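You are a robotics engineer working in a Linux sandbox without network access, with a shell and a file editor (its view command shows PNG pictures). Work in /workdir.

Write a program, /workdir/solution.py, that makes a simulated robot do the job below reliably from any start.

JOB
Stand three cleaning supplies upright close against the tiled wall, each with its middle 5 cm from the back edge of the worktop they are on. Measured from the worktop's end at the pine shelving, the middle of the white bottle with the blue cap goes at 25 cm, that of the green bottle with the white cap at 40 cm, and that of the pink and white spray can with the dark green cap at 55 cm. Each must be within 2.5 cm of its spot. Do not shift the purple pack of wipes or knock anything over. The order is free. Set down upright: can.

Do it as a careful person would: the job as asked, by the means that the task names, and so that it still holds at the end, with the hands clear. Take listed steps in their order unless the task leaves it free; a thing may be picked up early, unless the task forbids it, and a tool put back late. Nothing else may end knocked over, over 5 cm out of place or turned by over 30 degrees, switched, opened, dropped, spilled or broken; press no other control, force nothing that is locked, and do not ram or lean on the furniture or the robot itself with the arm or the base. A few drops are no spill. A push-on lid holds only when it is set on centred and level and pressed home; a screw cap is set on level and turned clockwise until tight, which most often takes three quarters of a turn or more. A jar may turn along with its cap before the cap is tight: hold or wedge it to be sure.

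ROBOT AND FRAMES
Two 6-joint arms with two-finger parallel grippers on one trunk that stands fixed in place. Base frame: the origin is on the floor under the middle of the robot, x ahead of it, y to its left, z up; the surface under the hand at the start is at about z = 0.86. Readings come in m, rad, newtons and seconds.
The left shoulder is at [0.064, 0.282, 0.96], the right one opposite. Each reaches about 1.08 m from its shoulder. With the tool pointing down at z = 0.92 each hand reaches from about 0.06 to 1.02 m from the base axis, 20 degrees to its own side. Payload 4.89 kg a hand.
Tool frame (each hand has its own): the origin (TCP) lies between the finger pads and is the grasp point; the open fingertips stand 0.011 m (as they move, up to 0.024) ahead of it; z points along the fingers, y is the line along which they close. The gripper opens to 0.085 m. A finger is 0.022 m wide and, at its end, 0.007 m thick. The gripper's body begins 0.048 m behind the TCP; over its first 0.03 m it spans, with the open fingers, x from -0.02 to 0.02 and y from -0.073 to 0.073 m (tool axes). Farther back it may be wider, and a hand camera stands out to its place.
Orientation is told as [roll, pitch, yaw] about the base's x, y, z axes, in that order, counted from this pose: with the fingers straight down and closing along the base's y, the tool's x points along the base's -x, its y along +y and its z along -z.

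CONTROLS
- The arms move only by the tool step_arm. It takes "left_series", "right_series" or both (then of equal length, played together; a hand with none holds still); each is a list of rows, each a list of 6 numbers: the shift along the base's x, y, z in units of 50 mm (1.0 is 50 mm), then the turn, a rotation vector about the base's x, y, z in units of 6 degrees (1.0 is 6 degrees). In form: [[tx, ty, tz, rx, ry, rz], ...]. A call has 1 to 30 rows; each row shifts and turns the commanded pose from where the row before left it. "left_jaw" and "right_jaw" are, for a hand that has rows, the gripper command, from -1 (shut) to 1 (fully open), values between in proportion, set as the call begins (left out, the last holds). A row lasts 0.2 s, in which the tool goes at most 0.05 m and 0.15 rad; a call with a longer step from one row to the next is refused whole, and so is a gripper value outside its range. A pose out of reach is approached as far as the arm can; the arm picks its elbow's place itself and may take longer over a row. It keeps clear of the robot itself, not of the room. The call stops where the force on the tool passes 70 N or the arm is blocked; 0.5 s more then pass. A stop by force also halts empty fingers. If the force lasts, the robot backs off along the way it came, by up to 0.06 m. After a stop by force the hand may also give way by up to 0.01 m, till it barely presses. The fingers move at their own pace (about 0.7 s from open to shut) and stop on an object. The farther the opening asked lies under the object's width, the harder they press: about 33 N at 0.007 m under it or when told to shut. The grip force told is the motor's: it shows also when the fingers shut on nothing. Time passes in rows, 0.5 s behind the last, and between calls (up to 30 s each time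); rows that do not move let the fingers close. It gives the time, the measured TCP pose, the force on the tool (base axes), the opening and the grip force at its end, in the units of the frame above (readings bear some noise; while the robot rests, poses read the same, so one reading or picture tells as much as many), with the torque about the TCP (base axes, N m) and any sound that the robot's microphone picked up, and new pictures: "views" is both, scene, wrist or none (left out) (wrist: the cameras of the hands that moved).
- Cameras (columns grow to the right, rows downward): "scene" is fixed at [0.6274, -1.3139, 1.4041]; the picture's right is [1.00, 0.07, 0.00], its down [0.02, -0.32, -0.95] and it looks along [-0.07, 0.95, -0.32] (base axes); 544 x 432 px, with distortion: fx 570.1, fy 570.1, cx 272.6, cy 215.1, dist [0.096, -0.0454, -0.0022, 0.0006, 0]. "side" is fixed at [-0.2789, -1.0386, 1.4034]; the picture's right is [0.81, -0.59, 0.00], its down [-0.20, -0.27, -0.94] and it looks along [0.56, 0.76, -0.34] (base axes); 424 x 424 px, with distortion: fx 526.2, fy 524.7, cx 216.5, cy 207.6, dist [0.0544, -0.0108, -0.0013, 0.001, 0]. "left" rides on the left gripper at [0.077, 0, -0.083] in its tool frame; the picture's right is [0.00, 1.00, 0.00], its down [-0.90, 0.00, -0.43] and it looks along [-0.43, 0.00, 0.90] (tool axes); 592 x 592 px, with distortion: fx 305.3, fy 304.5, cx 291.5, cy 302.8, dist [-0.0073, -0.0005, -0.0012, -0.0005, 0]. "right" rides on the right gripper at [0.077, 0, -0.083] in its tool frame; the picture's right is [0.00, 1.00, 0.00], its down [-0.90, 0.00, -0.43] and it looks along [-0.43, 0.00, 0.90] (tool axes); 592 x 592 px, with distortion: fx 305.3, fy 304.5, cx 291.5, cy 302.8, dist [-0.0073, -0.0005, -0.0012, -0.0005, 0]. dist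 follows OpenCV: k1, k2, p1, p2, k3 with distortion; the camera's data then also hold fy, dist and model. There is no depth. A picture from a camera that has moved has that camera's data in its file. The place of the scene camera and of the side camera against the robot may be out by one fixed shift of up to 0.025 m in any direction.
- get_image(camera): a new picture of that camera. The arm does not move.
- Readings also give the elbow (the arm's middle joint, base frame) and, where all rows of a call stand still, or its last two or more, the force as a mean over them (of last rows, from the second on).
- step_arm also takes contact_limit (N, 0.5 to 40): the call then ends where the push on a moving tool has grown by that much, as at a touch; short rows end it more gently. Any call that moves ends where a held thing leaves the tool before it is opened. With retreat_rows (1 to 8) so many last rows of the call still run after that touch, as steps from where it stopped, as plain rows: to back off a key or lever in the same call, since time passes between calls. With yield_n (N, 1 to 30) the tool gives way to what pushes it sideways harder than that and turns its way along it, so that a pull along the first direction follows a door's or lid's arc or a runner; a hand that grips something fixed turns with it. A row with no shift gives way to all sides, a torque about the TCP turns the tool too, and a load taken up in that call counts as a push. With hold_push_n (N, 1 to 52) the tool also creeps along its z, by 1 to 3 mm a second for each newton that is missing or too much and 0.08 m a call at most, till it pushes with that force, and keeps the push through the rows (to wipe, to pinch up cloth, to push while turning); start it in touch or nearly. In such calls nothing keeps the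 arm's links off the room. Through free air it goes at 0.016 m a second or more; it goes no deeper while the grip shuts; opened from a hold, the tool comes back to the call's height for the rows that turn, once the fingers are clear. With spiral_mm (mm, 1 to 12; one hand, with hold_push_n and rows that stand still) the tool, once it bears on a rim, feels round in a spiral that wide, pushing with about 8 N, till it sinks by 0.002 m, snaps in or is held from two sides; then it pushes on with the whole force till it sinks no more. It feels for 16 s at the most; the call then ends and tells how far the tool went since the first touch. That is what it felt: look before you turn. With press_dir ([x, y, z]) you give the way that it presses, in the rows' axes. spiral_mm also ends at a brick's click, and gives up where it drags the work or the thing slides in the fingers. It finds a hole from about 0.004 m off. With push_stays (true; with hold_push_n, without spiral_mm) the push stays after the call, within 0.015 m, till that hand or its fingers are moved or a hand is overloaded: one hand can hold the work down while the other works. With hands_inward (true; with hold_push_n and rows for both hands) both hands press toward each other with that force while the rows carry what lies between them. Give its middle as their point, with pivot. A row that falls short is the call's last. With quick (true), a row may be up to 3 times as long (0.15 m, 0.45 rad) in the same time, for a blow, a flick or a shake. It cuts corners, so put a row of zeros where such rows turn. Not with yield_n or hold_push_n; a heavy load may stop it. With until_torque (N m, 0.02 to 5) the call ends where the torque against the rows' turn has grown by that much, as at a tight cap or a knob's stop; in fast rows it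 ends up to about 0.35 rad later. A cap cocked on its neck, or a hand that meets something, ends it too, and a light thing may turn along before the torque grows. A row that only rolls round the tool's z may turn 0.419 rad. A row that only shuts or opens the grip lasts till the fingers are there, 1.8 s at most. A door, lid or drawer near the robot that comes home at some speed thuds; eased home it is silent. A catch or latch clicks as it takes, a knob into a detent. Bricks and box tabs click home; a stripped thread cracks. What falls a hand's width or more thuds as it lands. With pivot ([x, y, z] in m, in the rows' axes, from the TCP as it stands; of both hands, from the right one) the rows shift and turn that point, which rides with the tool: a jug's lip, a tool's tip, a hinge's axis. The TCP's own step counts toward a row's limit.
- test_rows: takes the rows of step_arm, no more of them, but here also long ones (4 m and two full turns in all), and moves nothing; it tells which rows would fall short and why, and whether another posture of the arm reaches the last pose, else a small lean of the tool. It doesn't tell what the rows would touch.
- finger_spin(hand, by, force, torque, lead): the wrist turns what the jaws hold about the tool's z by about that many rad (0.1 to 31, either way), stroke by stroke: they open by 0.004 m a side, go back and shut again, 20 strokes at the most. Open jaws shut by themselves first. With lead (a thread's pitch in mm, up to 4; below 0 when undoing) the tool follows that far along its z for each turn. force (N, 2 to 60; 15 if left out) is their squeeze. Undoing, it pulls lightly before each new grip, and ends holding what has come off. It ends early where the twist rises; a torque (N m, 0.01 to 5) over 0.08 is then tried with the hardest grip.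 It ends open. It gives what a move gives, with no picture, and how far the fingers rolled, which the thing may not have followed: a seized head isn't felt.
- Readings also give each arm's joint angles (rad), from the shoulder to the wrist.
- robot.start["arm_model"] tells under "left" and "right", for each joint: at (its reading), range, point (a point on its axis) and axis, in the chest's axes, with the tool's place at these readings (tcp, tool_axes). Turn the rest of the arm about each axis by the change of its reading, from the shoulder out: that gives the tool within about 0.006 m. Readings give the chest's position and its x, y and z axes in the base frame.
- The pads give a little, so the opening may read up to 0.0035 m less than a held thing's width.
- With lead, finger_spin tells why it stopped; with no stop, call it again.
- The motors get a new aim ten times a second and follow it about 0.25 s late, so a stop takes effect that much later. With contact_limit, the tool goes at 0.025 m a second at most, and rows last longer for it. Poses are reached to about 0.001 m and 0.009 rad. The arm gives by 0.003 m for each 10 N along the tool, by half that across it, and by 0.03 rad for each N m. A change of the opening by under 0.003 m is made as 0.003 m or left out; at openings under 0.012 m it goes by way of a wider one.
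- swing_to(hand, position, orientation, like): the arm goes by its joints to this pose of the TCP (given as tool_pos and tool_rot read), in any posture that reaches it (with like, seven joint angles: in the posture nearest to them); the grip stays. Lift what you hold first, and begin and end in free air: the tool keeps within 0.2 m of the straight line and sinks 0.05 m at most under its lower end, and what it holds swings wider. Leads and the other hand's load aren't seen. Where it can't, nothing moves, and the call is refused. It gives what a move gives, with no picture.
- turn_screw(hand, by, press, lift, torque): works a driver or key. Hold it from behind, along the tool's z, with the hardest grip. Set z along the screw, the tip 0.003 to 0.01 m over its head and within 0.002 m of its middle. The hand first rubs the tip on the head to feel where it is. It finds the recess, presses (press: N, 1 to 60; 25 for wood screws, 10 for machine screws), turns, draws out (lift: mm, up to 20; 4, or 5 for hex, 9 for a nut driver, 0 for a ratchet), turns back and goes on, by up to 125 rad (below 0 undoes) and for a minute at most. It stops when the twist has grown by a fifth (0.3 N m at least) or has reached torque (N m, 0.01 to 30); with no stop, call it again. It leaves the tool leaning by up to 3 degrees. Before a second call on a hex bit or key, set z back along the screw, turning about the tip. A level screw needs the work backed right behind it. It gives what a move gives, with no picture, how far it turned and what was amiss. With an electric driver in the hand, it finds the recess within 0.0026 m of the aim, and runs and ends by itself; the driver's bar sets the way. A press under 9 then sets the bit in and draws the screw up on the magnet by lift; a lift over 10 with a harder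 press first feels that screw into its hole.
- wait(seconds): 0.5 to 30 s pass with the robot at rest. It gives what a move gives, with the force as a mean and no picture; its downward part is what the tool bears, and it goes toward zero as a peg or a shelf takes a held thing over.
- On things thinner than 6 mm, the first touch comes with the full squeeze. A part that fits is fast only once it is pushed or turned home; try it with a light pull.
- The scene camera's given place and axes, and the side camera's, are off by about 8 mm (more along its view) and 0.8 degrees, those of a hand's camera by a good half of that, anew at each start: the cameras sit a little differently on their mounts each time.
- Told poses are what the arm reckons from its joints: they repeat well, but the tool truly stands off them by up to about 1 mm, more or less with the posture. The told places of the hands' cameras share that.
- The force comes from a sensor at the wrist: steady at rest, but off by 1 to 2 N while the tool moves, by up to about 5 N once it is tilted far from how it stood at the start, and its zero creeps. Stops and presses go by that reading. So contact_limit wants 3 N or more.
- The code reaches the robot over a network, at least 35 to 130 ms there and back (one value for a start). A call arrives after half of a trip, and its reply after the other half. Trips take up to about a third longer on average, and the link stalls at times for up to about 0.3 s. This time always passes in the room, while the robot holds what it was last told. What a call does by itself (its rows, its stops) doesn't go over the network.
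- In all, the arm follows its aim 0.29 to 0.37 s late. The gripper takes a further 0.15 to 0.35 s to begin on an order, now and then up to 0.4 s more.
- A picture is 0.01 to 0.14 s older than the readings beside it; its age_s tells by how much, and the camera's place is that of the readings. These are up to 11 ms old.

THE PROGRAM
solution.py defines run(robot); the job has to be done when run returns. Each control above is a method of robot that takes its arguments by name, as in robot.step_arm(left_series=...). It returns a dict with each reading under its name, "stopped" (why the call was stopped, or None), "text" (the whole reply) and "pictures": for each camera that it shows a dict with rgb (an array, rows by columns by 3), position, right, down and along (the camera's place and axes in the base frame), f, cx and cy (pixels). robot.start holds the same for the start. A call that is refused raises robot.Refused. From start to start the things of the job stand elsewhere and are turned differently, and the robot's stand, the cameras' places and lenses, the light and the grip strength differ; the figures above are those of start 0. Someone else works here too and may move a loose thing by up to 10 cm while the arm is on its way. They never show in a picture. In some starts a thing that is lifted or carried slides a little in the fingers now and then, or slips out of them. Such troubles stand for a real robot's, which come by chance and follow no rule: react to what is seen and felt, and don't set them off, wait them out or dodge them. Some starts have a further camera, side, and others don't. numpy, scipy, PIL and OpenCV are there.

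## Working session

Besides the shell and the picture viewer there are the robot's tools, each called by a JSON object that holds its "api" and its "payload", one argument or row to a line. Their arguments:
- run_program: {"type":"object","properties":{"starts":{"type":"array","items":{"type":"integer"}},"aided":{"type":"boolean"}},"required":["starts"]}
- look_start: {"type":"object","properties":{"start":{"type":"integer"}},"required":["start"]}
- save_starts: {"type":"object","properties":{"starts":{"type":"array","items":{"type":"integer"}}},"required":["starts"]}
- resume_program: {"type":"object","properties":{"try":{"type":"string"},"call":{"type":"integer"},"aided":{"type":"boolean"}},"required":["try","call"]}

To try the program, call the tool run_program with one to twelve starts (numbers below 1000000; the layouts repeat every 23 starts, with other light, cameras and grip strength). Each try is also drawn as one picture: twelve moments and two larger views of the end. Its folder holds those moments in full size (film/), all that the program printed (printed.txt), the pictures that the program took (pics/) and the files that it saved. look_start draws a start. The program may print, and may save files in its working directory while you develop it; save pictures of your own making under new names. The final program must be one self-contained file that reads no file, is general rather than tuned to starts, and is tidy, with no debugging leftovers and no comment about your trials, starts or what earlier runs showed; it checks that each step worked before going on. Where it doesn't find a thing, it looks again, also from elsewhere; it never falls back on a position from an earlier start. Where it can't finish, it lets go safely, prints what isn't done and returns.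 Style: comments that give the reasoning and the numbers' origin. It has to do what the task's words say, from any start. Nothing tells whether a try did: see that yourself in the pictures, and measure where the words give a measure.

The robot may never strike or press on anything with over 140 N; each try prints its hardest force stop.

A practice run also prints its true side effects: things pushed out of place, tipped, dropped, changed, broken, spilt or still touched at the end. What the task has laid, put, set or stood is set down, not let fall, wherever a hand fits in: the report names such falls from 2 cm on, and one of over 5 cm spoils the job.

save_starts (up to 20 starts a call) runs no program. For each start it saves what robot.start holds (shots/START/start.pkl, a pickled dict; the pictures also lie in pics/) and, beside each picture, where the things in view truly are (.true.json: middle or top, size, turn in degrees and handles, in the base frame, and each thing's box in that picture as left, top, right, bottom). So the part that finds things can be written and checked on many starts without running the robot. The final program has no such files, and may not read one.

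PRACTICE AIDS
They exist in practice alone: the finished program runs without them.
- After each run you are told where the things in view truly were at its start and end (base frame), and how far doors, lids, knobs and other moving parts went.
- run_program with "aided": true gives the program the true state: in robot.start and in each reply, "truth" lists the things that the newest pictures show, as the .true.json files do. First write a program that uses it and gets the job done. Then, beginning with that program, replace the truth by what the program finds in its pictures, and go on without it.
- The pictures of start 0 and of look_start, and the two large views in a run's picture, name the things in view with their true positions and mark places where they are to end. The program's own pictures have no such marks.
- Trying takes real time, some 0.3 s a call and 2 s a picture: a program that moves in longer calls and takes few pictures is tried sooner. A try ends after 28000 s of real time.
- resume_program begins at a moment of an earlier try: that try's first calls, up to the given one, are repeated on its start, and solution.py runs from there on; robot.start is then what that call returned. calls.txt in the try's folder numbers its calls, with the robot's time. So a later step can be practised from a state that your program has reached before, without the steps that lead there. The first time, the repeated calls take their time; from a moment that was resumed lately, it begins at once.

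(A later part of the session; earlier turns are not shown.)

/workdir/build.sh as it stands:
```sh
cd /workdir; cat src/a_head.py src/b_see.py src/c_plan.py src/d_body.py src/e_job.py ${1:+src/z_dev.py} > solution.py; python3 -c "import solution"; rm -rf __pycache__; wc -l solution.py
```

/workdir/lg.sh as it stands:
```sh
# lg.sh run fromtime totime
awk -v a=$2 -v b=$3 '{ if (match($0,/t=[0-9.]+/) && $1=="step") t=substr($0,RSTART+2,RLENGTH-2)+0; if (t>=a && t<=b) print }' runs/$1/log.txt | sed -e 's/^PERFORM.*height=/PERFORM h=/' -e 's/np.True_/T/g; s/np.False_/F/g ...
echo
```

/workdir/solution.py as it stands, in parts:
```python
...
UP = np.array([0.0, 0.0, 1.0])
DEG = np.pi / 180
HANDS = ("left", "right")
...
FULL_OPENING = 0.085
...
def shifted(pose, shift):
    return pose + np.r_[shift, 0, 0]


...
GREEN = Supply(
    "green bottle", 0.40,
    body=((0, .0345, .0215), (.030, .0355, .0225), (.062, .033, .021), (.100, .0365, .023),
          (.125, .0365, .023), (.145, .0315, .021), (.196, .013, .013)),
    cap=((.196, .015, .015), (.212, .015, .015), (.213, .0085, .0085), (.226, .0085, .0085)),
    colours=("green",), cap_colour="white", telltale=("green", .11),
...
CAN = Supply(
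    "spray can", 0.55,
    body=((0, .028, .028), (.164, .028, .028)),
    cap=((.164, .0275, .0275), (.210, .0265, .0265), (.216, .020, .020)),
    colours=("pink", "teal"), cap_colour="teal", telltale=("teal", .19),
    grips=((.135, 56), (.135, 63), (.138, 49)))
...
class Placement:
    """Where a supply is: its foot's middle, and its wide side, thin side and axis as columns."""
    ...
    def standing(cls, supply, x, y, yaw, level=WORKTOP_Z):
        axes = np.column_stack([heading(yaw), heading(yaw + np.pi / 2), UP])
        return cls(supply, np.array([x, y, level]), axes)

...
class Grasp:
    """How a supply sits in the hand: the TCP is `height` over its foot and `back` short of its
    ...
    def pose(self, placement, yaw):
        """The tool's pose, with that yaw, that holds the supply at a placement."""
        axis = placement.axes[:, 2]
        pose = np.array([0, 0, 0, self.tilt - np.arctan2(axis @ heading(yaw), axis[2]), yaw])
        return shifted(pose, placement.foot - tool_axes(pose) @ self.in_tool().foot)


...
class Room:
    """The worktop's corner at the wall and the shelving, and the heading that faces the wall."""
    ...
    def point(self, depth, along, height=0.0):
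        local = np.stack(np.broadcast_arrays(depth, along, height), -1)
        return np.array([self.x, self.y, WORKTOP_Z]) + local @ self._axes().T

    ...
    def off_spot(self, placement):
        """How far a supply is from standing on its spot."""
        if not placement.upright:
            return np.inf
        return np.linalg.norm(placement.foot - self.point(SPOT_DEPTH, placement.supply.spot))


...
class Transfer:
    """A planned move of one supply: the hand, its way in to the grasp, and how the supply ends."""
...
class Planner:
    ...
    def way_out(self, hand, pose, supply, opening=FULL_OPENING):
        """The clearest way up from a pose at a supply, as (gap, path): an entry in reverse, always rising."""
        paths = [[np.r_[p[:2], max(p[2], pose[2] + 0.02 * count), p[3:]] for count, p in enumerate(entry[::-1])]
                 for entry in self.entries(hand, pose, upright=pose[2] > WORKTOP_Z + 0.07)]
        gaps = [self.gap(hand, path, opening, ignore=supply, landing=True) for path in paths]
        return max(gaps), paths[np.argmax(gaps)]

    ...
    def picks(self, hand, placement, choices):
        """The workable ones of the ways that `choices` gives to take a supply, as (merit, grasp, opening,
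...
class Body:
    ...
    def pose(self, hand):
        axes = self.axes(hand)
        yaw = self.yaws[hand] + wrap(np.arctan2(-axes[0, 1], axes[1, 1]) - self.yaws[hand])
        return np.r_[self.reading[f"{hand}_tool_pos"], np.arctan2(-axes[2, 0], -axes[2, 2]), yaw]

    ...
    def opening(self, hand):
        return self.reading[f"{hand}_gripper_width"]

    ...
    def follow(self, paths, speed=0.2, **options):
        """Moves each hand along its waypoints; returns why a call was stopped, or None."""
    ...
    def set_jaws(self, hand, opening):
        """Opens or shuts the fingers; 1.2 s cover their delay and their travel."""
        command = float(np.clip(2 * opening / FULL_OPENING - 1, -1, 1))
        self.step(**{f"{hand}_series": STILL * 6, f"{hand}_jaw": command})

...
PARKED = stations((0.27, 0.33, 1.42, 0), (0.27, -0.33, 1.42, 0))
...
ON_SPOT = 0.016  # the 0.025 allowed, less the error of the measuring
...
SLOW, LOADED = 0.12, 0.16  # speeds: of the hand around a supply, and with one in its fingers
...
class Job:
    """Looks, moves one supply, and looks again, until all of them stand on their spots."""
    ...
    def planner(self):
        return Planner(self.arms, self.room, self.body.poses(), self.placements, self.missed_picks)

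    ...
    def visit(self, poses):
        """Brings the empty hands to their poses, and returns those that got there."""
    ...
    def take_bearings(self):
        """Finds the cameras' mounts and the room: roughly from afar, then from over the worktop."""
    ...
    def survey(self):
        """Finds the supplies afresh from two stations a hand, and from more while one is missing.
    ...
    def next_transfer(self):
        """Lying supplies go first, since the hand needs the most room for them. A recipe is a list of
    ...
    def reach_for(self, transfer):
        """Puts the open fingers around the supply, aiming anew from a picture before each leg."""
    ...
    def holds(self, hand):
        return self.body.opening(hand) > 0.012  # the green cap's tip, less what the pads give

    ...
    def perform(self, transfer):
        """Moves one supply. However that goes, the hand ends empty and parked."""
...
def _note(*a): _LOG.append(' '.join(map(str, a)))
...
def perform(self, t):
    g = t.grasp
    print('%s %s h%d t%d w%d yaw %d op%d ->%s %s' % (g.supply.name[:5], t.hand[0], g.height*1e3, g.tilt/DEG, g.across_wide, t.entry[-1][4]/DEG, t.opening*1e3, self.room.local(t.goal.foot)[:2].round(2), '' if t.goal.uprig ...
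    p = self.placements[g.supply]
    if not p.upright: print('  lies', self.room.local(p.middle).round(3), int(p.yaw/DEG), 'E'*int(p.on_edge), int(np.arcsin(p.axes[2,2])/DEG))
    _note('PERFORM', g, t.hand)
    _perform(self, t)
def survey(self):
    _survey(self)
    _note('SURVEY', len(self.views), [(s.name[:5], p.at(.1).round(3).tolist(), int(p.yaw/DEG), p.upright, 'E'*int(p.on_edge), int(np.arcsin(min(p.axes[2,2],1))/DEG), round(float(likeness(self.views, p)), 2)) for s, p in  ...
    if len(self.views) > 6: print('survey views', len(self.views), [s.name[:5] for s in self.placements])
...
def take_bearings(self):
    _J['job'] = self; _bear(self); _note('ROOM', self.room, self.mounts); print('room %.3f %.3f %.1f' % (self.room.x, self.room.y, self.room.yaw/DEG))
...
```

{"api": "run_program", "payload": {
  "starts": [141,147,150,151,152,155,159,170]
}}

```text
start 141: the program ran to its end; ended at 266 s after 122 calls; force stops 0; side effects: none; picture: runs/016_start141/film.png
truly, at the start (base frame, m): cream cleaner middle [0.118, 0.122, 0.82], turned -20.0 degrees; kitchen unit worktop top [0.591, -0.203, 0.86], turned -90.0 degrees; washing-up liquid middle [0.397, 0.0, 0.972], turned 0.0 degrees; air freshener can middle [0.383, 0.151, 0.957], turned -107.0 degrees; pack of floor wipes middle [0.338, -0.381, 0.886], turned 48.0 degrees; lid middle [0.383, 0.151, 1.05], turned -107.0 degrees; sponge middle [0.53, -0.17, 0.876]; wooden scrubbing brush middle [0.54, 0.28, 0.907], turned 0.0 degrees; steel scourer middle [0.64, -0.23, 0.877]; nail brush middle [0.615, 0.02, 0.877], turned 88.0 degrees; water mister button middle [0.734, 0.371, 0.981], slid to -0.0 (shut 0.0, open 0.004); spray arm middle [0.545, 0.03, 0.868], turned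 84.0 degrees; water mister cap middle [0.734, 0.371, 0.978], turned -70.0 degrees; vinegar mister cap middle [0.703, 0.42, 0.978], turned -70.0 degrees; vinegar bowl middle [0.55, -0.34, 0.894], turned 0.0 degrees; towel roll middle [0.616, 0.53, 1.051]
truly, at the end (base frame, m): cream cleaner middle [0.94, 0.194, 0.963], turned 130.0 degrees; kitchen unit worktop top [0.591, -0.203, 0.86], turned -90.0 degrees; washing-up liquid middle [0.938, 0.043, 0.973], turned 2.0 degrees; air freshener can middle [0.938, -0.106, 0.957], turned -147.0 degrees; pack of floor wipes middle [0.338, -0.381, 0.886], turned 48.0 degrees; sesame jar middle [0.582, 0.568, 1.544], turned -90.0 degrees
truly, parts that move: water mister button slides from 0 (shut) to 4 (open) mm: -0 at the start, -0 to -0 on the way, -0 at the end; vinegar mister button slides from 0 (shut) to 4 (open) mm: -0 at the start, -0 to -0 on the way, -0 at the end; soap mister button slides from 0 (shut) to 4 (open) mm: -0 at the start, -0 to -0 on the way, -0 at the end; cream cleaner flip lid turns from 0 (shut) to 150 (open) degrees: 0 at the start, 0 to 0 on the way, -0 at the end; top kitchen unit drawer slides from 0 (shut) to 655 (open) mm: 0 at the start, 0 to 0 on the way, 0 at the end; second kitchen unit drawer slides from 0 (shut) to 655 (open) mm: 0 at the start, 0 to 0 on the way, 0 at the end
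room 0.993 0.442 -0.2
white l h100 t52 w1 yaw -108 op85 ->[0.05 0.25] 
  lies [ 0.876  0.327 -0.04 ] -108  0
green l h120 t55 w0 yaw -2 op85 ->[0.05 0.4 ] 
spray l h135 t56 w0 yaw 20 op85 ->[0.05 0.55] 
Done: the white bottle stands 1 mm from its spot.
Done: the green bottle stands 3 mm from its spot.
Done: the spray can stands 3 mm from its spot.
clock 266 real 329 pics 51

start 147: the program ran to its end; ended at 599 s after 252 calls; force stops 0; side effects: none; picture: runs/016_start147/film.png
truly, at the start (base frame, m): cream cleaner middle [0.318, 0.048, 0.963], turned 0.0 degrees; kitchen unit worktop top [0.641, -0.303, 0.86], turned -90.0 degrees; washing-up liquid middle [0.853, -0.149, 0.885], turned 150.0 degrees; air freshener can middle [0.442, -0.351, 0.957], turned -45.0 degrees; pack of floor wipes middle [0.354, -0.67, 0.886], turned 89.0 degrees; lid middle [0.442, -0.351, 1.05], turned -45.0 degrees; sponge middle [0.58, -0.27, 0.876]; vinegar bowl middle [0.6, -0.44, 0.894], turned 0.0 degrees; cream cleaner flip lid middle [0.318, 0.048, 1.07], turned to -0.0 degrees (shut 0.0, open 150.0); steel scourer middle [0.69, -0.33, 0.877]; sign slider middle [0.642, 0.473, 1.278], slid to 0.0 (shut 0.0, open 0.058); towel roll middle [0.666, 0.43, 1.051]; wooden scrubbing brush middle [0.59, 0.18, 0.907], turned 0.0 degrees; dishwasher sign middle [0.671, 0.478, 1.278], turned 0.0 degrees; vinegar mister button middle [0.753, 0.32, 0.981], slid to -0.0 (shut 0.0, open 0.004); vinegar mister cap middle [0.753, 0.32, 0.978], turned -70.0 degrees
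truly, at the end (base frame, m): cream cleaner middle [0.987, 0.097, 0.963], turned 29.0 degrees; kitchen unit worktop top [0.641, -0.303, 0.86], turned -90.0 degrees; washing-up liquid middle [0.988, -0.053, 0.972], turned -158.0 degrees; air freshener can middle [0.988, -0.203, 0.957], turned -15.0 degrees; pack of floor wipes middle [0.354, -0.67, 0.886], turned 89.0 degrees; sign slider middle [0.642, 0.473, 1.278], slid to 0.0 (shut 0.0, open 0.058)
truly, parts that move: cream cleaner flip lid turns from 0 (shut) to 150 (open) degrees: -0 at the start, -0 to -0 on the way, -0 at the end; sign slider slides from 0 (shut) to 58 (open) mm: 0 at the start, 0 to 0 on the way, 0 at the end; vinegar mister button slides from 0 (shut) to 4 (open) mm: -0 at the start, -0 to -0 on the way, -0 at the end; water mister button slides from 0 (shut) to 4 (open) mm: -0 at the start, -0 to -0 on the way, -0 at the end; soap mister button slides from 0 (shut) to 4 (open) mm: -0 at the start, -0 to -0 on the way, -0 at the end; top kitchen unit drawer slides from 0 (shut) to 655 (open) mm: 0 at the start, 0 to 0 on the way, 0 at the end; second kitchen unit drawer slides from 0 (shut) to 655 (open) mm: 0 at the start, 0 to 0 on the way, 0 at the end
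room 1.040 0.346 0.2
green r h100 t78 w0 yaw 58 op85 ->[0.38 0.51] lying
  lies [0.198 0.49  0.036] 58 E 0
  stop t=50 stopped in row 6 (right hand): the force on the tool changed by as muc
The green bottle needs another try: the right arm was stopped: stopped in row 6 (right hand): the force on the tool changed by as much as was asked; the commanded pose now lies on the row's line, as far along as the tool got.
green r h100 t78 w0 yaw 64 op85 ->[0.31 0.57] lying
  lies [0.213 0.487 0.036] 64 E 0
  stop t=100 stopped in row 6 (right hand): the force on the tool changed by as muc
The green bottle needs another try: the right arm was stopped: stopped in row 6 (right hand): the force on the tool changed by as much as was asked; the commanded pose now lies on the row's line, as far along as the tool got.
green r h100 t78 w1 yaw 71 op85 ->[0.35 0.57] lying
  lies [0.216 0.489 0.023] 71  0
  slid h100 b27 t75
green r h100 t65 w1 yaw 71 op85 ->[0.36 0.44] 
  lies [0.214 0.489 0.023] 71  0
  stop t=216 stopped in row 5 (right hand): the held thing left the tool; the comma
The green bottle needs another try: it slipped out of the fingers.
green r h100 t52 w1 yaw 95 op85 ->[0.32 0.46] 
  lies [0.275 0.456 0.023] 95  0
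green r h140 t37 w0 yaw 41 op85 ->[0.05 0.4 ] 
  slid h161 b9 t36
green r h140 t37 w0 yaw 40 op85 ->[0.05 0.4 ] 
spray r h135 t56 w0 yaw -59 op85 ->[0.05 0.55] 
white r h140 t55 w0 yaw 0 op85 ->[0.05 0.25] 
Done: the white bottle stands 3 mm from its spot.
Done: the green bottle stands 3 mm from its spot.
Done: the spray can stands 2 mm from its spot.
clock 599 real 647 pics 96

start 150: the program ran to its end; ended at 360 s after 164 calls; force stops 0; side effects: none; picture: runs/016_start150/film.png
truly, at the start (base frame, m): cream cleaner middle [0.551, 0.404, 0.963], turned 0.0 degrees; kitchen unit worktop top [0.641, -0.203, 0.86], turned -90.0 degrees; washing-up liquid middle [0.376, 0.124, 0.972], turned 0.0 degrees; air freshener can middle [0.387, 0.021, 0.957], turned 129.0 degrees; pack of floor wipes middle [0.334, -0.153, 0.886], turned -42.0 degrees; cream cleaner flip lid middle [0.551, 0.404, 1.07], turned to -0.0 degrees (shut 0.0, open 150.0); lid middle [0.387, 0.021, 1.05], turned 129.0 degrees; sponge middle [0.58, -0.17, 0.876]; wooden scrubbing brush middle [0.59, 0.28, 0.907], turned 0.0 degrees; sign slider middle [0.642, 0.573, 1.278], slid to 0.0 (shut 0.0, open 0.058); steel scourer middle [0.69, -0.23, 0.877]; towel roll middle [0.666, 0.53, 1.051]; vinegar bowl middle [0.6, -0.34, 0.894], turned 0.0 degrees; spray arm middle [0.595, 0.03, 0.868], turned 84.0 degrees; nail brush middle [0.665, 0.02, 0.877], turned 88.0 degrees; dishwasher sign middle [0.671, 0.578, 1.278], turned 0.0 degrees
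truly, at the end (base frame, m): cream cleaner middle [0.988, 0.191, 0.963], turned 27.0 degrees; kitchen unit worktop top [0.641, -0.203, 0.86], turned -90.0 degrees; washing-up liquid middle [0.988, 0.043, 0.972], turned 9.0 degrees; air freshener can middle [0.989, -0.107, 0.957], turned 99.0 degrees; pack of floor wipes middle [0.334, -0.153, 0.886], turned -42.0 degrees; sesame jar middle [0.632, 0.568, 1.544], turned -90.0 degrees
truly, parts that move: cream cleaner flip lid turns from 0 (shut) to 150 (open) degrees: -0 at the start, -0 to -0 on the way, -0 at the end; sign slider slides from 0 (shut) to 58 (open) mm: 0 at the start, 0 to 0 on the way, 0 at the end; water mister button slides from 0 (shut) to 4 (open) mm: -0 at the start, -0 to -0 on the way, -0 at the end; vinegar mister button slides from 0 (shut) to 4 (open) mm: -0 at the start, -0 to -0 on the way, -0 at the end; soap mister button slides from 0 (shut) to 4 (open) mm: -0 at the start, -0 to -0 on the way, -0 at the end; top kitchen unit drawer slides from 0 (shut) to 655 (open) mm: 0 at the start, 0 to 0 on the way, 0 at the end; second kitchen unit drawer slides from 0 (shut) to 655 (open) mm: 0 at the start, 0 to 0 on the way, 0 at the end
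room 1.043 0.441 -0.1
green r h120 t55 w0 yaw 1 op85 ->[0.05 0.4 ] 
spray r h135 t56 w0 yaw 0 op85 ->[0.05 0.55] 
white l h145 t47 w1 yaw 87 op85 ->[0.56 0.11] 
white l h135 t63 w0 yaw 49 op85 ->[0.05 0.25] 
The white bottle needs another try: it is not where it was.
white l h145 t47 w0 yaw 50 op85 ->[0.05 0.25] 
Done: the white bottle stands 5 mm from its spot.
Done: the green bottle stands 5 mm from its spot.
Done: the spray can stands 2 mm from its spot.
clock 360 real 414 pics 67

start 151: the program ran to its end; ended at 894 s after 369 calls; force stops 0; side effects: washing up liquid tipped; spray arm was pushed out of place; scale brush was pushed out of place; picture: runs/016_start151/film.png
truly, at the start (base frame, m): cream cleaner middle [0.528, 0.534, 0.963], turned 0.0 degrees; kitchen unit worktop top [0.591, -0.053, 0.86], turned -90.0 degrees; washing-up liquid middle [0.272, 0.446, 0.972], turned 0.0 degrees; air freshener can middle [0.263, 0.097, 0.957], turned -17.0 degrees; pack of floor wipes middle [0.321, -0.152, 0.886], turned 141.0 degrees; cream cleaner flip lid middle [0.528, 0.534, 1.07], turned to -0.0 degrees (shut 0.0, open 150.0); towel roll middle [0.616, 0.68, 1.051]; vinegar mister button middle [0.703, 0.57, 0.981], slid to -0.0 (shut 0.0, open 0.004); vinegar mister cap middle [0.703, 0.57, 0.978], turned -70.0 degrees; water mister button middle [0.734, 0.521, 0.981], slid to -0.0 (shut 0.0, open 0.004); water mister cap middle [0.734, 0.521, 0.978], turned -70.0 degrees; wooden scrubbing brush middle [0.54, 0.43, 0.907], turned 0.0 degrees; soap mister button middle [0.75, 0.578, 0.981], slid to -0.0 (shut 0.0, open 0.004); soap mister cap middle [0.75, 0.578, 0.978], turned -70.0 degrees; lid middle [0.263,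 0.097, 1.05], turned -17.0 degrees; vinegar mister middle [0.703, 0.57, 0.915], turned -70.0 degrees
truly, at the end (base frame, m): cream cleaner middle [0.937, 0.341, 0.963], turned 28.0 degrees; kitchen unit worktop top [0.591, -0.053, 0.86], turned -90.0 degrees; washing-up liquid middle [0.474, 0.277, 0.885], turned 48.0 degrees; air freshener can middle [0.936, 0.041, 0.957], turned -44.0 degrees; pack of floor wipes middle [0.321, -0.152, 0.886], turned 141.0 degrees
truly, parts that move: cream cleaner flip lid turns from 0 (shut) to 150 (open) degrees: -0 at the start, -0 to -0 on the way, -0 at the end; vinegar mister button slides from 0 (shut) to 4 (open) mm: -0 at the start, -0 to -0 on the way, -0 at the end; water mister button slides from 0 (shut) to 4 (open) mm: -0 at the start, -0 to -0 on the way, -0 at the end; soap mister button slides from 0 (shut) to 4 (open) mm: -0 at the start, -0 to -0 on the way, -0 at the end; sign slider slides from 0 (shut) to 58 (open) mm: 0 at the start, 0 to 0 on the way, 0 at the end
room 0.991 0.592 -0.1
spray l h135 t56 w0 yaw 20 op85 ->[0.05 0.55] 
  stop t=69 stopped in row 3 (left hand): the held thing left the tool; the comman
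The spray can needs another try: it slipped out of the fingers.
spray l h135 t56 w0 yaw 0 op85 ->[0.05 0.55] 
green l h125 t47 w0 yaw 151 op85 ->[0.05 0.4 ] 
The green bottle needs another try: it is turned otherwise than it seemed.
green l h125 t47 w0 yaw 163 op85 ->[0.05 0.4 ] 
  stop t=238 stopped in row 11 (left hand): the held thing left the tool; the comma
The green bottle needs another try: it slipped out of the fingers.
green l h125 t47 w0 yaw 127 op85 ->[0.05 0.4 ] 
The green bottle needs another try: it is turned otherwise than it seemed.
green l h120 t55 w0 yaw 124 op85 ->[0.05 0.4 ] 
The green bottle needs another try: it is not where it was.
green l h125 t47 w0 yaw 130 op85 ->[0.05 0.4 ] 
  stop t=383 stopped in row 9 (left hand): the held thing left the tool; the comman
The green bottle needs another try: it slipped out of the fingers.
green l h140 t37 w0 yaw 143 op85 ->[0.05 0.4 ] 
  stop t=448 stopped in row 6 (left hand): the held thing left the tool; the comman
The green bottle needs another try: it slipped out of the fingers.
green l h112 t58 w1 yaw 162 op85 ->[0.44 0.33] 
  lies [0.46  0.284 0.023] 162  0
green l h140 t37 w0 yaw -44 op85 ->[0.05 0.4 ] 
  stop t=586 stopped in row 9 (left hand): the held thing left the tool; the comman
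The green bottle needs another try: it slipped out of the fingers.
green r h100 t52 w1 yaw 152 op85 ->[0.46 0.31] 
  lies [0.507 0.322 0.023] 152  0
  slid h99 b27 t50
green r h100 t52 w1 yaw 152 op85 ->[0.48 0.28] 
  lies [0.506 0.322 0.023] 152  0
  stop t=716 stopped in row 11 (right hand): the held thing left the tool; the comm
The green bottle needs another try: it slipped out of the fingers.
white l h145 t47 w1 yaw 86 op85 ->[0.47 0.16] 
white l h140 t55 w0 yaw 52 op85 ->[0.05 0.25] 
Done: the white bottle stands 4 mm from its spot.
Not done: the green bottle lies on its side.
Done: the spray can stands 3 mm from its spot.
clock 894 real 941 pics 135

start 152: the program ran to its end; ended at 502 s after 228 calls; force stops 0; side effects: none; picture: runs/016_start152/film.png
truly, at the start (base frame, m): cream cleaner middle [0.491, 0.11, 0.963], turned 0.0 degrees; kitchen unit worktop top [0.591, -0.303, 0.86], turned -90.0 degrees; washing-up liquid middle [0.257, 0.195, 0.972], turned 0.0 degrees; air freshener can middle [0.46, 0.194, 0.957], turned 126.0 degrees; pack of floor wipes middle [0.273, -0.44, 0.886], turned 78.0 degrees; lid middle [0.46, 0.194, 1.05], turned 126.0 degrees; cream cleaner flip lid middle [0.491, 0.11, 1.07], turned to -0.0 degrees (shut 0.0, open 150.0); towel roll middle [0.616, 0.43, 1.051]; wooden scrubbing brush middle [0.54, 0.18, 0.907], turned 0.0 degrees; vinegar mister button middle [0.703, 0.32, 0.981], slid to -0.0 (shut 0.0, open 0.004); vinegar mister cap middle [0.703, 0.32, 0.978], turned -70.0 degrees; sponge middle [0.53, -0.27, 0.876]; water mister button middle [0.734, 0.271, 0.981], slid to -0.0 (shut 0.0, open 0.004); water mister cap middle [0.734, 0.271, 0.978], turned -70.0 degrees; nail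 brush middle [0.615, -0.08, 0.877], turned 88.0 degrees; spray arm middle [0.545, -0.07, 0.868], turned 84.0 degrees
truly, at the end (base frame, m): cream cleaner middle [0.938, 0.092, 0.963], turned 20.0 degrees; kitchen unit worktop top [0.591, -0.303, 0.86], turned -90.0 degrees; washing-up liquid middle [0.938, -0.059, 0.973], turned -27.0 degrees; air freshener can middle [0.938, -0.208, 0.957], turned 99.0 degrees; pack of floor wipes middle [0.273, -0.44, 0.886], turned 78.0 degrees; sesame jar middle [0.582, 0.468, 1.544], turned -90.0 degrees; sign slider middle [0.592, 0.473, 1.278], slid to 0.0 (shut 0.0, open 0.058); semolina jar middle [0.562, 0.598, 1.539], turned -92.0 degrees; dishwasher sign middle [0.621, 0.478, 1.278], turned 0.0 degrees
truly, parts that move: cream cleaner flip lid turns from 0 (shut) to 150 (open) degrees: -0 at the start, -0 to -0 on the way, -0 at the end; vinegar mister button slides from 0 (shut) to 4 (open) mm: -0 at the start, -0 to -0 on the way, -0 at the end; water mister button slides from 0 (shut) to 4 (open) mm: -0 at the start, -0 to -0 on the way, -0 at the end; soap mister button slides from 0 (shut) to 4 (open) mm: -0 at the start, -0 to -0 on the way, -0 at the end; top kitchen unit drawer slides from 0 (shut) to 655 (open) mm: 0 at the start, 0 to 0 on the way, 0 at the end; sign slider slides from 0 (shut) to 58 (open) mm: 0 at the start, 0 to 0 on the way, 0 at the end
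room 0.992 0.342 -0.2
green l h125 t47 w0 yaw 21 op85 ->[0.05 0.4 ] 
white r h140 t55 w0 yaw 21 op67 ->[0.05 0.25] 
  stop t=139 stopped in row 6 (right hand): the held thing left the tool; the comma
The white bottle needs another try: it slipped out of the fingers.
white r h140 t55 w0 yaw 22 op67 ->[0.05 0.25] 
  stop t=202 stopped in row 7 (right hand): the held thing left the tool; the comma
The white bottle needs another try: it slipped out of the fingers.
white r h100 t65 w1 yaw -73 op85 ->[0.26 0.51] 
  lies [0.185 0.381 0.023] -73  0
  stop t=255 stopped in row 4 (right hand): the held thing left the tool; the comma
  slid h104 b27 t58
white r h100 t65 w1 yaw -73 op85 ->[0.26 0.51] 
  lies [0.185 0.379 0.023] -73  0
white r h145 t47 w0 yaw 0 op85 ->[0.05 0.25] 
spray r h135 t56 w0 yaw 0 op85 ->[0.05 0.55] 
Done: the white bottle stands 4 mm from its spot.
Done: the green bottle stands 4 mm from its spot.
Done: the spray can stands 3 mm from its spot.
clock 502 real 566 pics 88

start 155: the program ran to its end; ended at 706 s after 306 calls; force stops 0; side effects: none; picture: runs/016_start155/film.png
truly, at the start (base frame, m): cream cleaner middle [0.232, 0.177, 0.963], turned 0.0 degrees; kitchen unit worktop top [0.591, -0.303, 0.86], turned -90.0 degrees; washing-up liquid middle [0.41, 0.193, 0.972], turned 0.0 degrees; air freshener can middle [0.391, -0.158, 0.957], turned 24.0 degrees; pack of floor wipes middle [0.355, -0.418, 0.886], turned -104.0 degrees; lid middle [0.391, -0.158, 1.05], turned 24.0 degrees; cream cleaner flip lid middle [0.232, 0.177, 1.07], turned to -0.0 degrees (shut 0.0, open 150.0); sponge middle [0.53, -0.27, 0.876]; wooden scrubbing brush middle [0.54, 0.18, 0.907], turned 0.0 degrees; nail brush middle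 [0.615, -0.08, 0.877], turned 88.0 degrees; spray arm middle [0.545, -0.07, 0.868], turned 84.0 degrees; steel scourer middle [0.64, -0.33, 0.877]; vinegar bowl middle [0.55, -0.44, 0.894], turned 0.0 degrees; towel roll middle [0.616, 0.43, 1.051]; vinegar mister button middle [0.703, 0.32, 0.981], slid to -0.0 (shut 0.0, open 0.004); vinegar mister cap middle [0.703, 0.32, 0.978], turned -70.0 degrees
truly, at the end (base frame, m): cream cleaner middle [0.938, 0.094, 0.963], turned 19.0 degrees; kitchen unit worktop top [0.591, -0.303, 0.86], turned -90.0 degrees; washing-up liquid middle [0.939, -0.056, 0.973], turned -176.0 degrees; air freshener can middle [0.936, -0.207, 0.957], turned 12.0 degrees; pack of floor wipes middle [0.355, -0.418, 0.886], turned -104.0 degrees; sesame jar middle [0.582, 0.468, 1.544], turned -90.0 degrees; sign slider middle [0.592, 0.473, 1.278], slid to 0.0 (shut 0.0, open 0.058); dishwasher sign middle [0.621, 0.478, 1.278], turned 0.0 degrees
truly, parts that move: cream cleaner flip lid turns from 0 (shut) to 150 (open) degrees: -0 at the start, -0 to -0 on the way, -0 at the end; vinegar mister button slides from 0 (shut) to 4 (open) mm: -0 at the start, -0 to -0 on the way, -0 at the end; sign slider slides from 0 (shut) to 58 (open) mm: 0 at the start, 0 to 0 on the way, 0 at the end; water mister button slides from 0 (shut) to 4 (open) mm: -0 at the start, -0 to -0 on the way, -0 at the end; soap mister button slides from 0 (shut) to 4 (open) mm: -0 at the start, -0 to -0 on the way, -0 at the end; top kitchen unit drawer slides from 0 (shut) to 655 (open) mm: 0 at the start, 0 to 0 on the way, 0 at the end
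room 0.993 0.343 -0.1
spray r h135 t56 w0 yaw -20 op85 ->[0.05 0.55] 
  stop t=68 stopped in row 4 (right hand): the force on the tool changed by as muc
The spray can needs another try: it slipped out of the fingers.
  stop t=72 stopped in row 4 (right hand): the held thing left the tool; the comma
spray r h135 t56 w0 yaw -20 op85 ->[0.05 0.55] 
white l h145 t47 w0 yaw 20 op85 ->[0.05 0.25] 
green r h120 t55 w0 yaw -1 op85 ->[0.05 0.4 ] 
  stop t=271 stopped in row 8 (right hand): the held thing left the tool; the comma
The green bottle needs another try: it slipped out of the fingers.
green r h140 t37 w0 yaw 0 op85 ->[0.05 0.4 ] 
  stop t=328 stopped in row 8 (right hand): the held thing left the tool; the comma
The green bottle needs another try: it slipped out of the fingers.
green l h100 t115 w1 yaw 109 op85 ->[0.26 0.4 ] lying
  lies [0.259 0.201 0.023] 109  0
green r h100 t65 w1 yaw 109 op85 ->[0.35 0.31] 
  lies [0.3   0.292 0.023] 109  0
green r h140 t37 w0 yaw 50 op85 ->[0.05 0.4 ] 
  stop t=528 stopped in row 13 (right hand): the held thing left the tool; the comm
The green bottle needs another try: it slipped out of the fingers.
green r h100 t65 w1 yaw 110 op85 ->[0.22 0.25] 
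  lies [0.317 0.287 0.023] 110  0
green r h140 t37 w0 yaw -1 op85 ->[0.05 0.4 ] 
Done: the white bottle stands 4 mm from its spot.
Done: the green bottle stands 2 mm from its spot.
Done: the spray can stands 5 mm from its spot.
clock 706 real 766 pics 118

start 159: the program ran to its end; ended at 254 s after 116 calls; force stops 0; side effects: none; picture: runs/016_start159/film.png
truly, at the start (base frame, m): cream cleaner middle [0.425, 0.03, 0.963], turned 0.0 degrees; kitchen unit worktop top [0.591, -0.303, 0.86], turned -90.0 degrees; washing-up liquid middle [0.274, -0.331, 0.972], turned 0.0 degrees; air freshener can middle [0.406, -0.175, 0.957], turned -132.0 degrees; pack of floor wipes middle [0.296, -0.562, 0.886], turned 173.0 degrees; cream cleaner flip lid middle [0.425, 0.03, 1.07], turned to -0.0 degrees (shut 0.0, open 150.0); lid middle [0.406, -0.175, 1.05], turned -132.0 degrees; wooden scrubbing brush middle [0.54, 0.18, 0.907], turned 0.0 degrees; sponge middle [0.53, -0.27, 0.876]; vinegar bowl middle [0.55, -0.44, 0.894], turned 0.0 degrees; spray arm middle [0.545, -0.07, 0.868], turned 84.0 degrees; water mister button middle [0.734, 0.271, 0.981], slid to -0.0 (shut 0.0, open 0.004); water mister cap middle [0.734, 0.271, 0.978], turned -70.0 degrees; steel scourer middle [0.64, -0.33, 0.877]; vinegar mister cap middle [0.703, 0.32, 0.978], turned -70.0 degrees; towel roll middle [0.616, 0.43, 1.051]
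truly, at the end (base frame, m): cream cleaner middle [0.937, 0.097, 0.963], turned 17.0 degrees; kitchen unit worktop top [0.591, -0.303, 0.86], turned -90.0 degrees; washing-up liquid middle [0.939, -0.055, 0.973], turned 166.0 degrees; air freshener can middle [0.939, -0.204, 0.957], turned -122.0 degrees; pack of floor wipes middle [0.296, -0.562, 0.886], turned 173.0 degrees; sesame jar middle [0.582, 0.468, 1.544], turned -90.0 degrees; sign slider middle [0.592, 0.473, 1.278], slid to 0.0 (shut 0.0, open 0.058); dishwasher sign middle [0.621, 0.478, 1.278], turned 0.0 degrees
truly, parts that move: cream cleaner flip lid turns from 0 (shut) to 150 (open) degrees: -0 at the start, -0 to -0 on the way, -0 at the end; water mister button slides from 0 (shut) to 4 (open) mm: -0 at the start, -0 to -0 on the way, -0 at the end; sign slider slides from 0 (shut) to 58 (open) mm: 0 at the start, 0 to 0 on the way, 0 at the end; vinegar mister button slides from 0 (shut) to 4 (open) mm: -0 at the start, -0 to -0 on the way, -0 at the end; soap mister button slides from 0 (shut) to 4 (open) mm: -0 at the start, -0 to -0 on the way, -0 at the end
room 0.992 0.347 0.0
white r h140 t55 w0 yaw 3 op85 ->[0.05 0.25] 
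spray r h135 t56 w0 yaw -40 op85 ->[0.05 0.55] 
green l h120 t55 w0 yaw -156 op85 ->[0.05 0.4 ] 
Done: the white bottle stands 3 mm from its spot.
Done: the green bottle stands 1 mm from its spot.
Done: the spray can stands 1 mm from its spot.
clock 254 real 304 pics 48

start 170: the program ran to its end; ended at 412 s after 180 calls; force stops 0; side effects: none; picture: runs/016_start170/film.png
truly, at the start (base frame, m): cream cleaner middle [0.318, 0.048, 0.963], turned 0.0 degrees; kitchen unit worktop top [0.641, -0.303, 0.86], turned -90.0 degrees; washing-up liquid middle [0.853, -0.149, 0.885], turned 150.0 degrees; air freshener can middle [0.442, -0.351, 0.957], turned -45.0 degrees; pack of floor wipes middle [0.354, -0.67, 0.886], turned 89.0 degrees; lid middle [0.442, -0.351, 1.05], turned -45.0 degrees; cream cleaner flip lid middle [0.318, 0.048, 1.07], turned to -0.0 degrees (shut 0.0, open 150.0); wooden scrubbing brush middle [0.59, 0.18, 0.907], turned 0.0 degrees; towel roll middle [0.666, 0.43, 1.051]; vinegar mister cap middle [0.753, 0.32, 0.978], turned -70.0 degrees; water mister button middle [0.784, 0.271, 0.981], slid to -0.0 (shut 0.0, open 0.004); water mister cap middle [0.784, 0.271, 0.978], turned -70.0 degrees; vinegar bowl middle [0.6, -0.44, 0.894], turned 0.0 degrees; sign slider middle [0.642, 0.473, 1.278], slid to 0.0 (shut 0.0, open 0.058); sponge middle [0.58, -0.27, 0.876]; dishwasher sign middle [0.671, 0.478, 1.278], turned 0.0 degrees
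truly, at the end (base frame, m): cream cleaner middle [0.987, 0.097, 0.963], turned 29.0 degrees; kitchen unit worktop top [0.641, -0.303, 0.86], turned -90.0 degrees; washing-up liquid middle [0.99, -0.054, 0.972], turned -156.0 degrees; air freshener can middle [0.987, -0.202, 0.957], turned -15.0 degrees; pack of floor wipes middle [0.354, -0.67, 0.886], turned 89.0 degrees; sign slider middle [0.642, 0.473, 1.278], slid to 0.0 (shut 0.0, open 0.058)
truly, parts that move: cream cleaner flip lid turns from 0 (shut) to 150 (open) degrees: -0 at the start, -0 to -0 on the way, -0 at the end; water mister button slides from 0 (shut) to 4 (open) mm: -0 at the start, -0 to -0 on the way, -0 at the end; sign slider slides from 0 (shut) to 58 (open) mm: 0 at the start, 0 to 0 on the way, 0 at the end; soap mister button slides from 0 (shut) to 4 (open) mm: -0 at the start, -0 to -0 on the way, -0 at the end; vinegar mister button slides from 0 (shut) to 4 (open) mm: -0 at the start, -0 to -0 on the way, -0 at the end; top kitchen unit drawer slides from 0 (shut) to 655 (open) mm: 0 at the start, 0 to 0 on the way, 0 at the end
room 1.040 0.347 0.2
green r h100 t78 w0 yaw 58 op85 ->[0.39 0.51] lying
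  lies [0.2   0.491 0.036] 58 E 0
  stop t=49 stopped in row 6 (right hand): the force on the tool changed by as muc
The green bottle needs another try: the right arm was stopped: stopped in row 6 (right hand): the force on the tool changed by as much as was asked; the commanded pose now lies on the row's line, as far along as the tool got.
green r h100 t78 w0 yaw 64 op85 ->[0.31 0.57] lying
  lies [0.215 0.487 0.036] 64 E 0
  stop t=98 stopped in row 6 (right hand): the force on the tool changed by as muc
The green bottle needs another try: the right arm was stopped: stopped in row 6 (right hand): the force on the tool changed by as much as was asked; the commanded pose now lies on the row's line, as far along as the tool got.
green r h100 t65 w1 yaw 71 op85 ->[0.36 0.44] 
  lies [0.213 0.491 0.023] 71  0
green r h140 t37 w0 yaw 39 op85 ->[0.05 0.4 ] 
spray r h135 t56 w0 yaw -59 op85 ->[0.05 0.55] 
white r h140 t55 w0 yaw 1 op85 ->[0.05 0.25] 
Done: the white bottle stands 4 mm from its spot.
Done: the green bottle stands 2 mm from its spot.
Done: the spray can stands 4 mm from its spot.
clock 412 real 464 pics 71
```

```bash
cd /workdir; cat > src/y_exp.py <<'E'

# ---- practice only: how well does a low grip hold? ----
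def _run(robot):
    job = Job(robot); job.take_bearings(); job.survey(); body = job.body
    for u, H, count in ((CAN, .07, 12), (GREEN, .065, 12)):
        home = Placement.standing(u, *job.room.point(.2, .4)[:2], job.room.yaw)
        spots, off = Job.spots, Room.off_spot
        Job.spots = lambda self, p: [home] if p.supply is u else spots(self, p)
        Room.off_spot = lambda self, p: 0 if p.supply is not u else np.inf if not p.upright else .4*np.linalg.norm(p.foot-home.foot)
        def low(p):
            for yaw in ([0, .3, -.3] if u.is_round else [p.yaw, p.yaw+np.pi]):
                yield 0, Grasp(u, H, .008, 75*DEG), yaw, FULL_OPENING
        res = []
        while len(res) < count:
            job.tries[u] = 0
            while t := job.next_transfer():
                job.perform(t); job.survey()
            p = job.placements.get(u)
            if p is None or job.room.off_spot(p) > ON_SPOT: break
            P = job.planner(); pk = [(*k, h) for h in HANDS for k in P.picks(h, p, low)]
            if not pk: print('no low pick'); break
            m, g, op, entry, hand = max(pk, key=lambda k: k[0])
            try: job.reach_for(Transfer(hand, g, op, entry, p, 0, False))
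            except Trouble as e:
                print(e); res.append('x')
            else:
                base = body.pose(hand)
                while len(res) < count:
                    body.set_jaws(hand, 0); t0 = body.reading['clock']; w0 = body.opening(hand)
                    up = shifted(base, .17*UP)
                    r = body.follow({hand: [up, shifted(up, [0, .08, 0]), shifted(up, [0, -.08, 0]), shifted(up, [-.08, 0, 0]), up]}, LOADED)
                    if not r: r = body.follow({hand: [shifted(base, -.01*UP)]}, .05, contact_limit=5)
                    z = body.pose(hand)[2]; body.set_jaws(hand, 0)
                    if not job.holds(hand):
                        res.append('OUT@%.0f' % (body.reading['clock']-t0-2)); break
                    res.append('%d' % ((z-base[2])*1e3+3) + ('' if abs(body.opening(hand)-w0) < .001 else '(w%d)' % (body.opening(hand)*1e3)))
                    body.set_jaws(hand, FULL_OPENING)
                    if z-base[2] > .004: break
                    body.follow({hand: [base]})
            job.placements.pop(u, None)
            body.follow({hand: job.planner().way_out(hand, body.pose(hand), u)[1][1:]}, SLOW)
            job.visit({hand: PARKED[hand]}); body.set_jaws(hand, FULL_OPENING); job.survey()
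        print('RESULT', u.name, *res)
        Job.spots = spots
        Room.off_spot = lambda self, p: 0 if p.supply is not u else off(self, p)
        job.tries[u] = 0
        while t := job.next_transfer():
            job.perform(t); job.survey()
        Room.off_spot = off
def print(*a, **k):
    import builtins
    _note('P', *a)
    if a and str(a[0]).startswith(('RESULT', 'no low', 'clock')): builtins.print(*a)
E
sh build.sh dev; cat src/y_exp.py >> solution.py; python3 -c "import solution"; rm -rf __pycache__; sh lg.sh 016_start151 150 460 | grep -v -E "0\.27, -?0\.3[23]|0\.36, |0\.361, |0\.57[0-9], |0\.269" | cut -c1-190 | head -70
```

```text
1462 solution.py

r t=154.9 [0.359, -0.25, 1.371, 0.002, 0.003] w 0.0851 F [0.1, 0.3, 0.6] pic28 pic29
SURVEY 4 [('white', [0.528, 0.533, 0.96], -4, T, '', 90, 0.56), ('green', [0.271, 0.444, 0.96], -18, T, '', 90, 0.68), ('spray', [0.938, 0.039, 0.96], 0, T, '', 90, 0.45)]
PERFORM h=0.125, back=0.01, tilt=0.8203047484373349, across_wide=False) left
l t=170.1 [0.344, 0.286, 1.228, 0.406, 0.947] w 0.0848 F [-0.2, -0.1, 0.0]
l t=174.4 [0.28, 0.44, 1.135, 0.82, 2.647] w 0.0848 F [0.9, 0.0, 0.2] pic30 |  refit [0.2743, 0.4452, 0.96] -18 1 0.32 |  refit [0.2726, 0.4451, 0.96] 2 5 0.53
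l t=176.5 [0.28, 0.44, 1.135, 0.82, 2.647] w 0.0848 F [0.5, -0.2, -0.2] {'left_jaw': 1.0} 
l t=178.6 [0.28, 0.44, 1.174, 0.82, 2.647] w 0.0848 F [0.6, 0.6, 0.1]
l t=183.2 [0.348, 0.277, 1.246, 0.382, 0.853] w 0.0848 F [-1.1, 0.4, -0.4]
l t=190.6 [0.57, 0.362, 1.26, 0.38, 0.003] w 0.0848 F [-1.1, -0.2, -0.4]
r t=194.3 [0.57, -0.028, 1.259, 0.382, -0.004] w 0.0851 F [-2.4, -0.4, 1.4] pic31 pic32
SURVEY 5 [('white', [0.529, 0.534, 0.96], 0, T, '', 89, 0.59), ('green', [0.272, 0.445, 0.96], -176, T, '', 90, 0.53), ('spray', [0.938, 0.039, 0.96], 0, T, '', 90, 0.45)]
PERFORM h=0.125, back=0.01, tilt=0.8203047484373349, across_wide=False) left
l t=219.3 [0.282, 0.443, 1.135, 0.822, 2.843] w 0.0848 F [0.8, 0.0, 0.2] pic35 |  refit [0.2748, 0.4453, 0.96] -176 1 0.52 |  refit [0.2728, 0.4453, 0.96] -176 6 0.53
l t=223.4 [0.282, 0.443, 1.059, 0.815, 2.853] w 0.0848 F [0.5, 0.7, -0.1] {'cl': 6}  pic36 |  refit [0.2741, 0.4447, 0.96] -176 1 0.34 |  refit [0.2728, 0.4453, 0.96] -175 7 0.47
l t=227.5 [0.282, 0.442, 0.985, 0.815, 2.852] w 0.0848 F [0.7, 0.1, 0.4] {'cl': 6} 
l t=230.0 [0.282, 0.442, 0.985, 0.817, 2.85] w 0.0545 F [1.2, -0.3, 0.3] {'left_jaw': -1.0}  pic37
l t=232.0 [0.283, 0.442, 1.01, 0.817, 2.85] w 0.0545 F [1.0, 0.1, -3.2] pic38 |  watch False 0.125 0.01 47
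l t=234.6 [0.282, 0.442, 1.121, 0.819, 2.851] w 0.0545 F [1.2, -0.1, -3.8] pic39 |  watch False 0.125 0.01 47
l t=237.9 [0.455, 0.367, 1.12, 0.822, 1.998] w 0.0106 F [0.2, 0.6, -0.1] {} stopped in row 11 (left hand) LEFT
l t=239.8 [0.455, 0.367, 1.12, 0.824, 1.999] w 0.0 F [0.3, 0.2, -0.1] {'left_jaw': -1.0} 
l t=241.9 [0.454, 0.367, 1.16, 0.824, 1.999] w 0.0 F [0.6, 0.3, -0.5]
l t=253.2 [0.57, 0.362, 1.261, 0.382, 0.004] w 0.0851 F [-0.8, -0.4, -0.5]
r t=257.0 [0.57, -0.027, 1.26, 0.382, -0.004] w 0.0851 F [-1.8, -0.5, 1.6] pic40 pic41
SURVEY 4 [('white', [0.528, 0.533, 0.96], 0, T, '', 90, 0.57), ('green', [0.371, 0.4, 0.96], 127, T, '', 90, 0.71), ('spray', [0.938, 0.039, 0.96], 0, T, '', 90, 0.45)]
PERFORM h=0.125, back=0.01, tilt=0.8203047484373349, across_wide=False) left
l t=278.9 [0.377, 0.392, 1.134, 0.819, 2.216] w 0.0851 F [0.5, 0.0, 0.1] pic44 |  refit [0.374, 0.4, 0.96] 127 1 0.32 |  refit [0.3721, 0.4004, 0.96] 144 5 0.52
l t=281.0 [0.377, 0.392, 1.134, 0.819, 2.216] w 0.0851 F [0.8, 0.2, 0.1] {'left_jaw': 1.0} 
l t=283.1 [0.378, 0.391, 1.175, 0.819, 2.216] w 0.0851 F [0.5, -0.2, -0.3]
l t=292.0 [0.57, 0.362, 1.26, 0.386, -0.002] w 0.0851 F [-1.1, 0.0, -0.2]
r t=295.7 [0.57, -0.028, 1.261, 0.381, 0.001] w 0.0851 F [-2.1, -0.4, 1.9] pic45 pic46
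SURVEY 5 [('white', [0.528, 0.533, 0.96], 1, T, '', 89, 0.58), ('green', [0.372, 0.4, 0.96], 144, T, '', 90, 0.53), ('spray', [0.938, 0.04, 0.96], 0, T, '', 90, 0.45)]
PERFORM h=0.12, back=0.01, tilt=0.9599310885968813, across_wide=False) left
l t=318.5 [0.379, 0.391, 1.135, 0.955, 2.168] w 0.0851 F [0.6, 0.1, 0.1] pic49 |  refit [0.3734, 0.3995, 0.96] 144 1 0.45 |  refit [0.3726, 0.4001, 0.96] 144 6 0.5
l t=322.7 [0.378, 0.392, 1.057, 0.965, 2.177] w 0.0851 F [0.5, 0.1, -0.3] {'cl': 6}  pic50 |  refit [0.3483, 0.4254, 0.96] 144 1 0.17 |  refit [0.3728, 0.4002, 0.96] 144 7 0.38
l t=324.8 [0.378, 0.392, 1.057, 0.965, 2.177] w 0.0851 F [0.5, -0.1, -0.3] {'left_jaw': 1.0} 
l t=327.3 [0.378, 0.392, 1.135, 0.963, 2.177] w 0.0851 F [0.3, 0.2, -0.2]
r t=339.9 [0.57, -0.029, 1.26, 0.38, -0.005] w 0.0851 F [-2.2, -0.5, 1.6] pic51 pic52
SURVEY 5 [('white', [0.528, 0.534, 0.96], -4, T, '', 90, 0.6), ('green', [0.372, 0.401, 0.96], 140, T, '', 89, 0.38), ('spray', [0.938, 0.039, 0.96], 0, T, '', 90, 0.45)]
PERFORM h=0.125, back=0.01, tilt=0.8203047484373349, across_wide=False) left
l t=365.0 [0.378, 0.393, 1.134, 0.825, 2.281] w 0.0851 F [0.2, -0.2, 0.2] pic55 |  refit [0.3738, 0.3998, 0.96] 140 1 0.37 |  refit [0.3723, 0.4008, 0.96] 141 6 0.37
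l t=369.0 [0.379, 0.394, 1.06, 0.82, 2.271] w 0.0851 F [0.9, -0.1, 0.5] {'cl': 6}  pic56 |  refit [0.3739, 0.4026, 0.96] 140 1 0.19 |  refit [0.3724, 0.401, 0.96] 144 7 0.31
l t=373.1 [0.378, 0.393, 0.985, 0.82, 2.273] w 0.0851 F [0.0, 0.1, 0.2] {'cl': 6} 
l t=375.7 [0.378, 0.393, 0.985, 0.822, 2.272] w 0.0554 F [0.6, 0.2, 0.3] {'left_jaw': -1.0}  pic57
l t=377.4 [0.378, 0.393, 1.01, 0.82, 2.271] w 0.0554 F [0.6, 0.2, -3.9] pic58 |  watch False 0.125 0.01 47
l t=379.9 [0.379, 0.394, 1.12, 0.822, 2.28] w 0.0554 F [0.8, 0.1, -3.0] pic59 |  watch False 0.125 0.01 47
l t=382.7 [0.509, 0.338, 1.121, 0.82, 1.654] w 0.0244 F [-0.5, 0.2, -0.3] {} stopped in row 9 (left hand) LEFT
l t=384.6 [0.509, 0.338, 1.121, 0.82, 1.654] w 0.0 F [-0.4, 0.0, 0.0] {'left_jaw': -1.0} 
l t=386.7 [0.509, 0.338, 1.16, 0.82, 1.654] w 0.0 F [-0.2, 0.3, 0.0]
r t=401.2 [0.57, -0.027, 1.26, 0.38, 0.004] w 0.0851 F [-2.0, -0.3, 1.8] pic60 pic61
l t=404.3 [0.359, 0.2, 1.37, 0.005, 0.002] w 0.0851 F [-0.3, -0.2, 0.2]
SURVEY 4 [('white', [0.529, 0.533, 0.96], -2, T, '', 90, 0.56), ('green', [0.429, 0.352, 0.96], 143, T, '', 90, 0.76), ('spray', [0.938, 0.04, 0.96], 0, T, '', 90, 0.46)]
PERFORM h=0.14, back=0.01, tilt=0.6457718232379019, across_wide=False) left
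l t=423.9 [0.438, 0.346, 1.134, 0.649, 2.505] w 0.0851 F [0.3, -0.3, -0.1] pic64 |  refit [0.4326, 0.3526, 0.96] 143 1 0.55 |  refit [0.4316, 0.353, 0.96] 134 5 0.64
l t=427.7 [0.44, 0.346, 1.067, 0.642, 2.506] w 0.0851 F [0.2, 0.2, 0.3] {'cl': 6}  pic65 |  refit [0.435, 0.35, 0.96] 143 1 0.26 |  refit [0.4318, 0.353, 0.96] 133 6 0.51
l t=431.5 [0.44, 0.348, 1.0, 0.642, 2.506] w 0.0851 F [0.4, -0.1, 0.1] {'cl': 6} 
l t=434.0 [0.44, 0.348, 1.0, 0.644, 2.506] w 0.0521 F [0.5, 0.5, 0.3] {'left_jaw': -1.0}  pic66
l t=435.7 [0.44, 0.348, 1.025, 0.644, 2.506] w 0.0521 F [0.6, 0.1, -3.7] pic67 |  watch False 0.14 0.01 37
l t=438.3 [0.439, 0.347, 1.135, 0.651, 2.503] w 0.0521 F [0.3, 0.3, -3.9] pic68 |  watch False 0.14 0.01 37
l t=442.0 [0.58, 0.296, 1.135, 0.64, 1.67] w 0.0512 F [-0.1, 0.3, -3.5] pic69 |  watch False 0.14 0.01 37
l t=445.8 [0.72, 0.244, 1.135, 0.649, 0.835] w 0.0512 F [-0.6, 0.3, -4.0] pic70 |  watch False 0.14 0.01 37
l t=447.9 [0.78, 0.221, 1.135, 0.646, 0.479] w 0.0109 F [-1.7, -0.2, -0.6] {} stopped in row 6 (left hand) LEFT
l t=449.8 [0.78, 0.222, 1.135, 0.646, 0.481] w 0.0 F [-1.6, 0.1, -0.7] {'left_jaw': -1.0} 
l t=451.9 [0.78, 0.222, 1.175, 0.646, 0.481] w 0.0 F [-1.3, 0.0, -1.1]
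```

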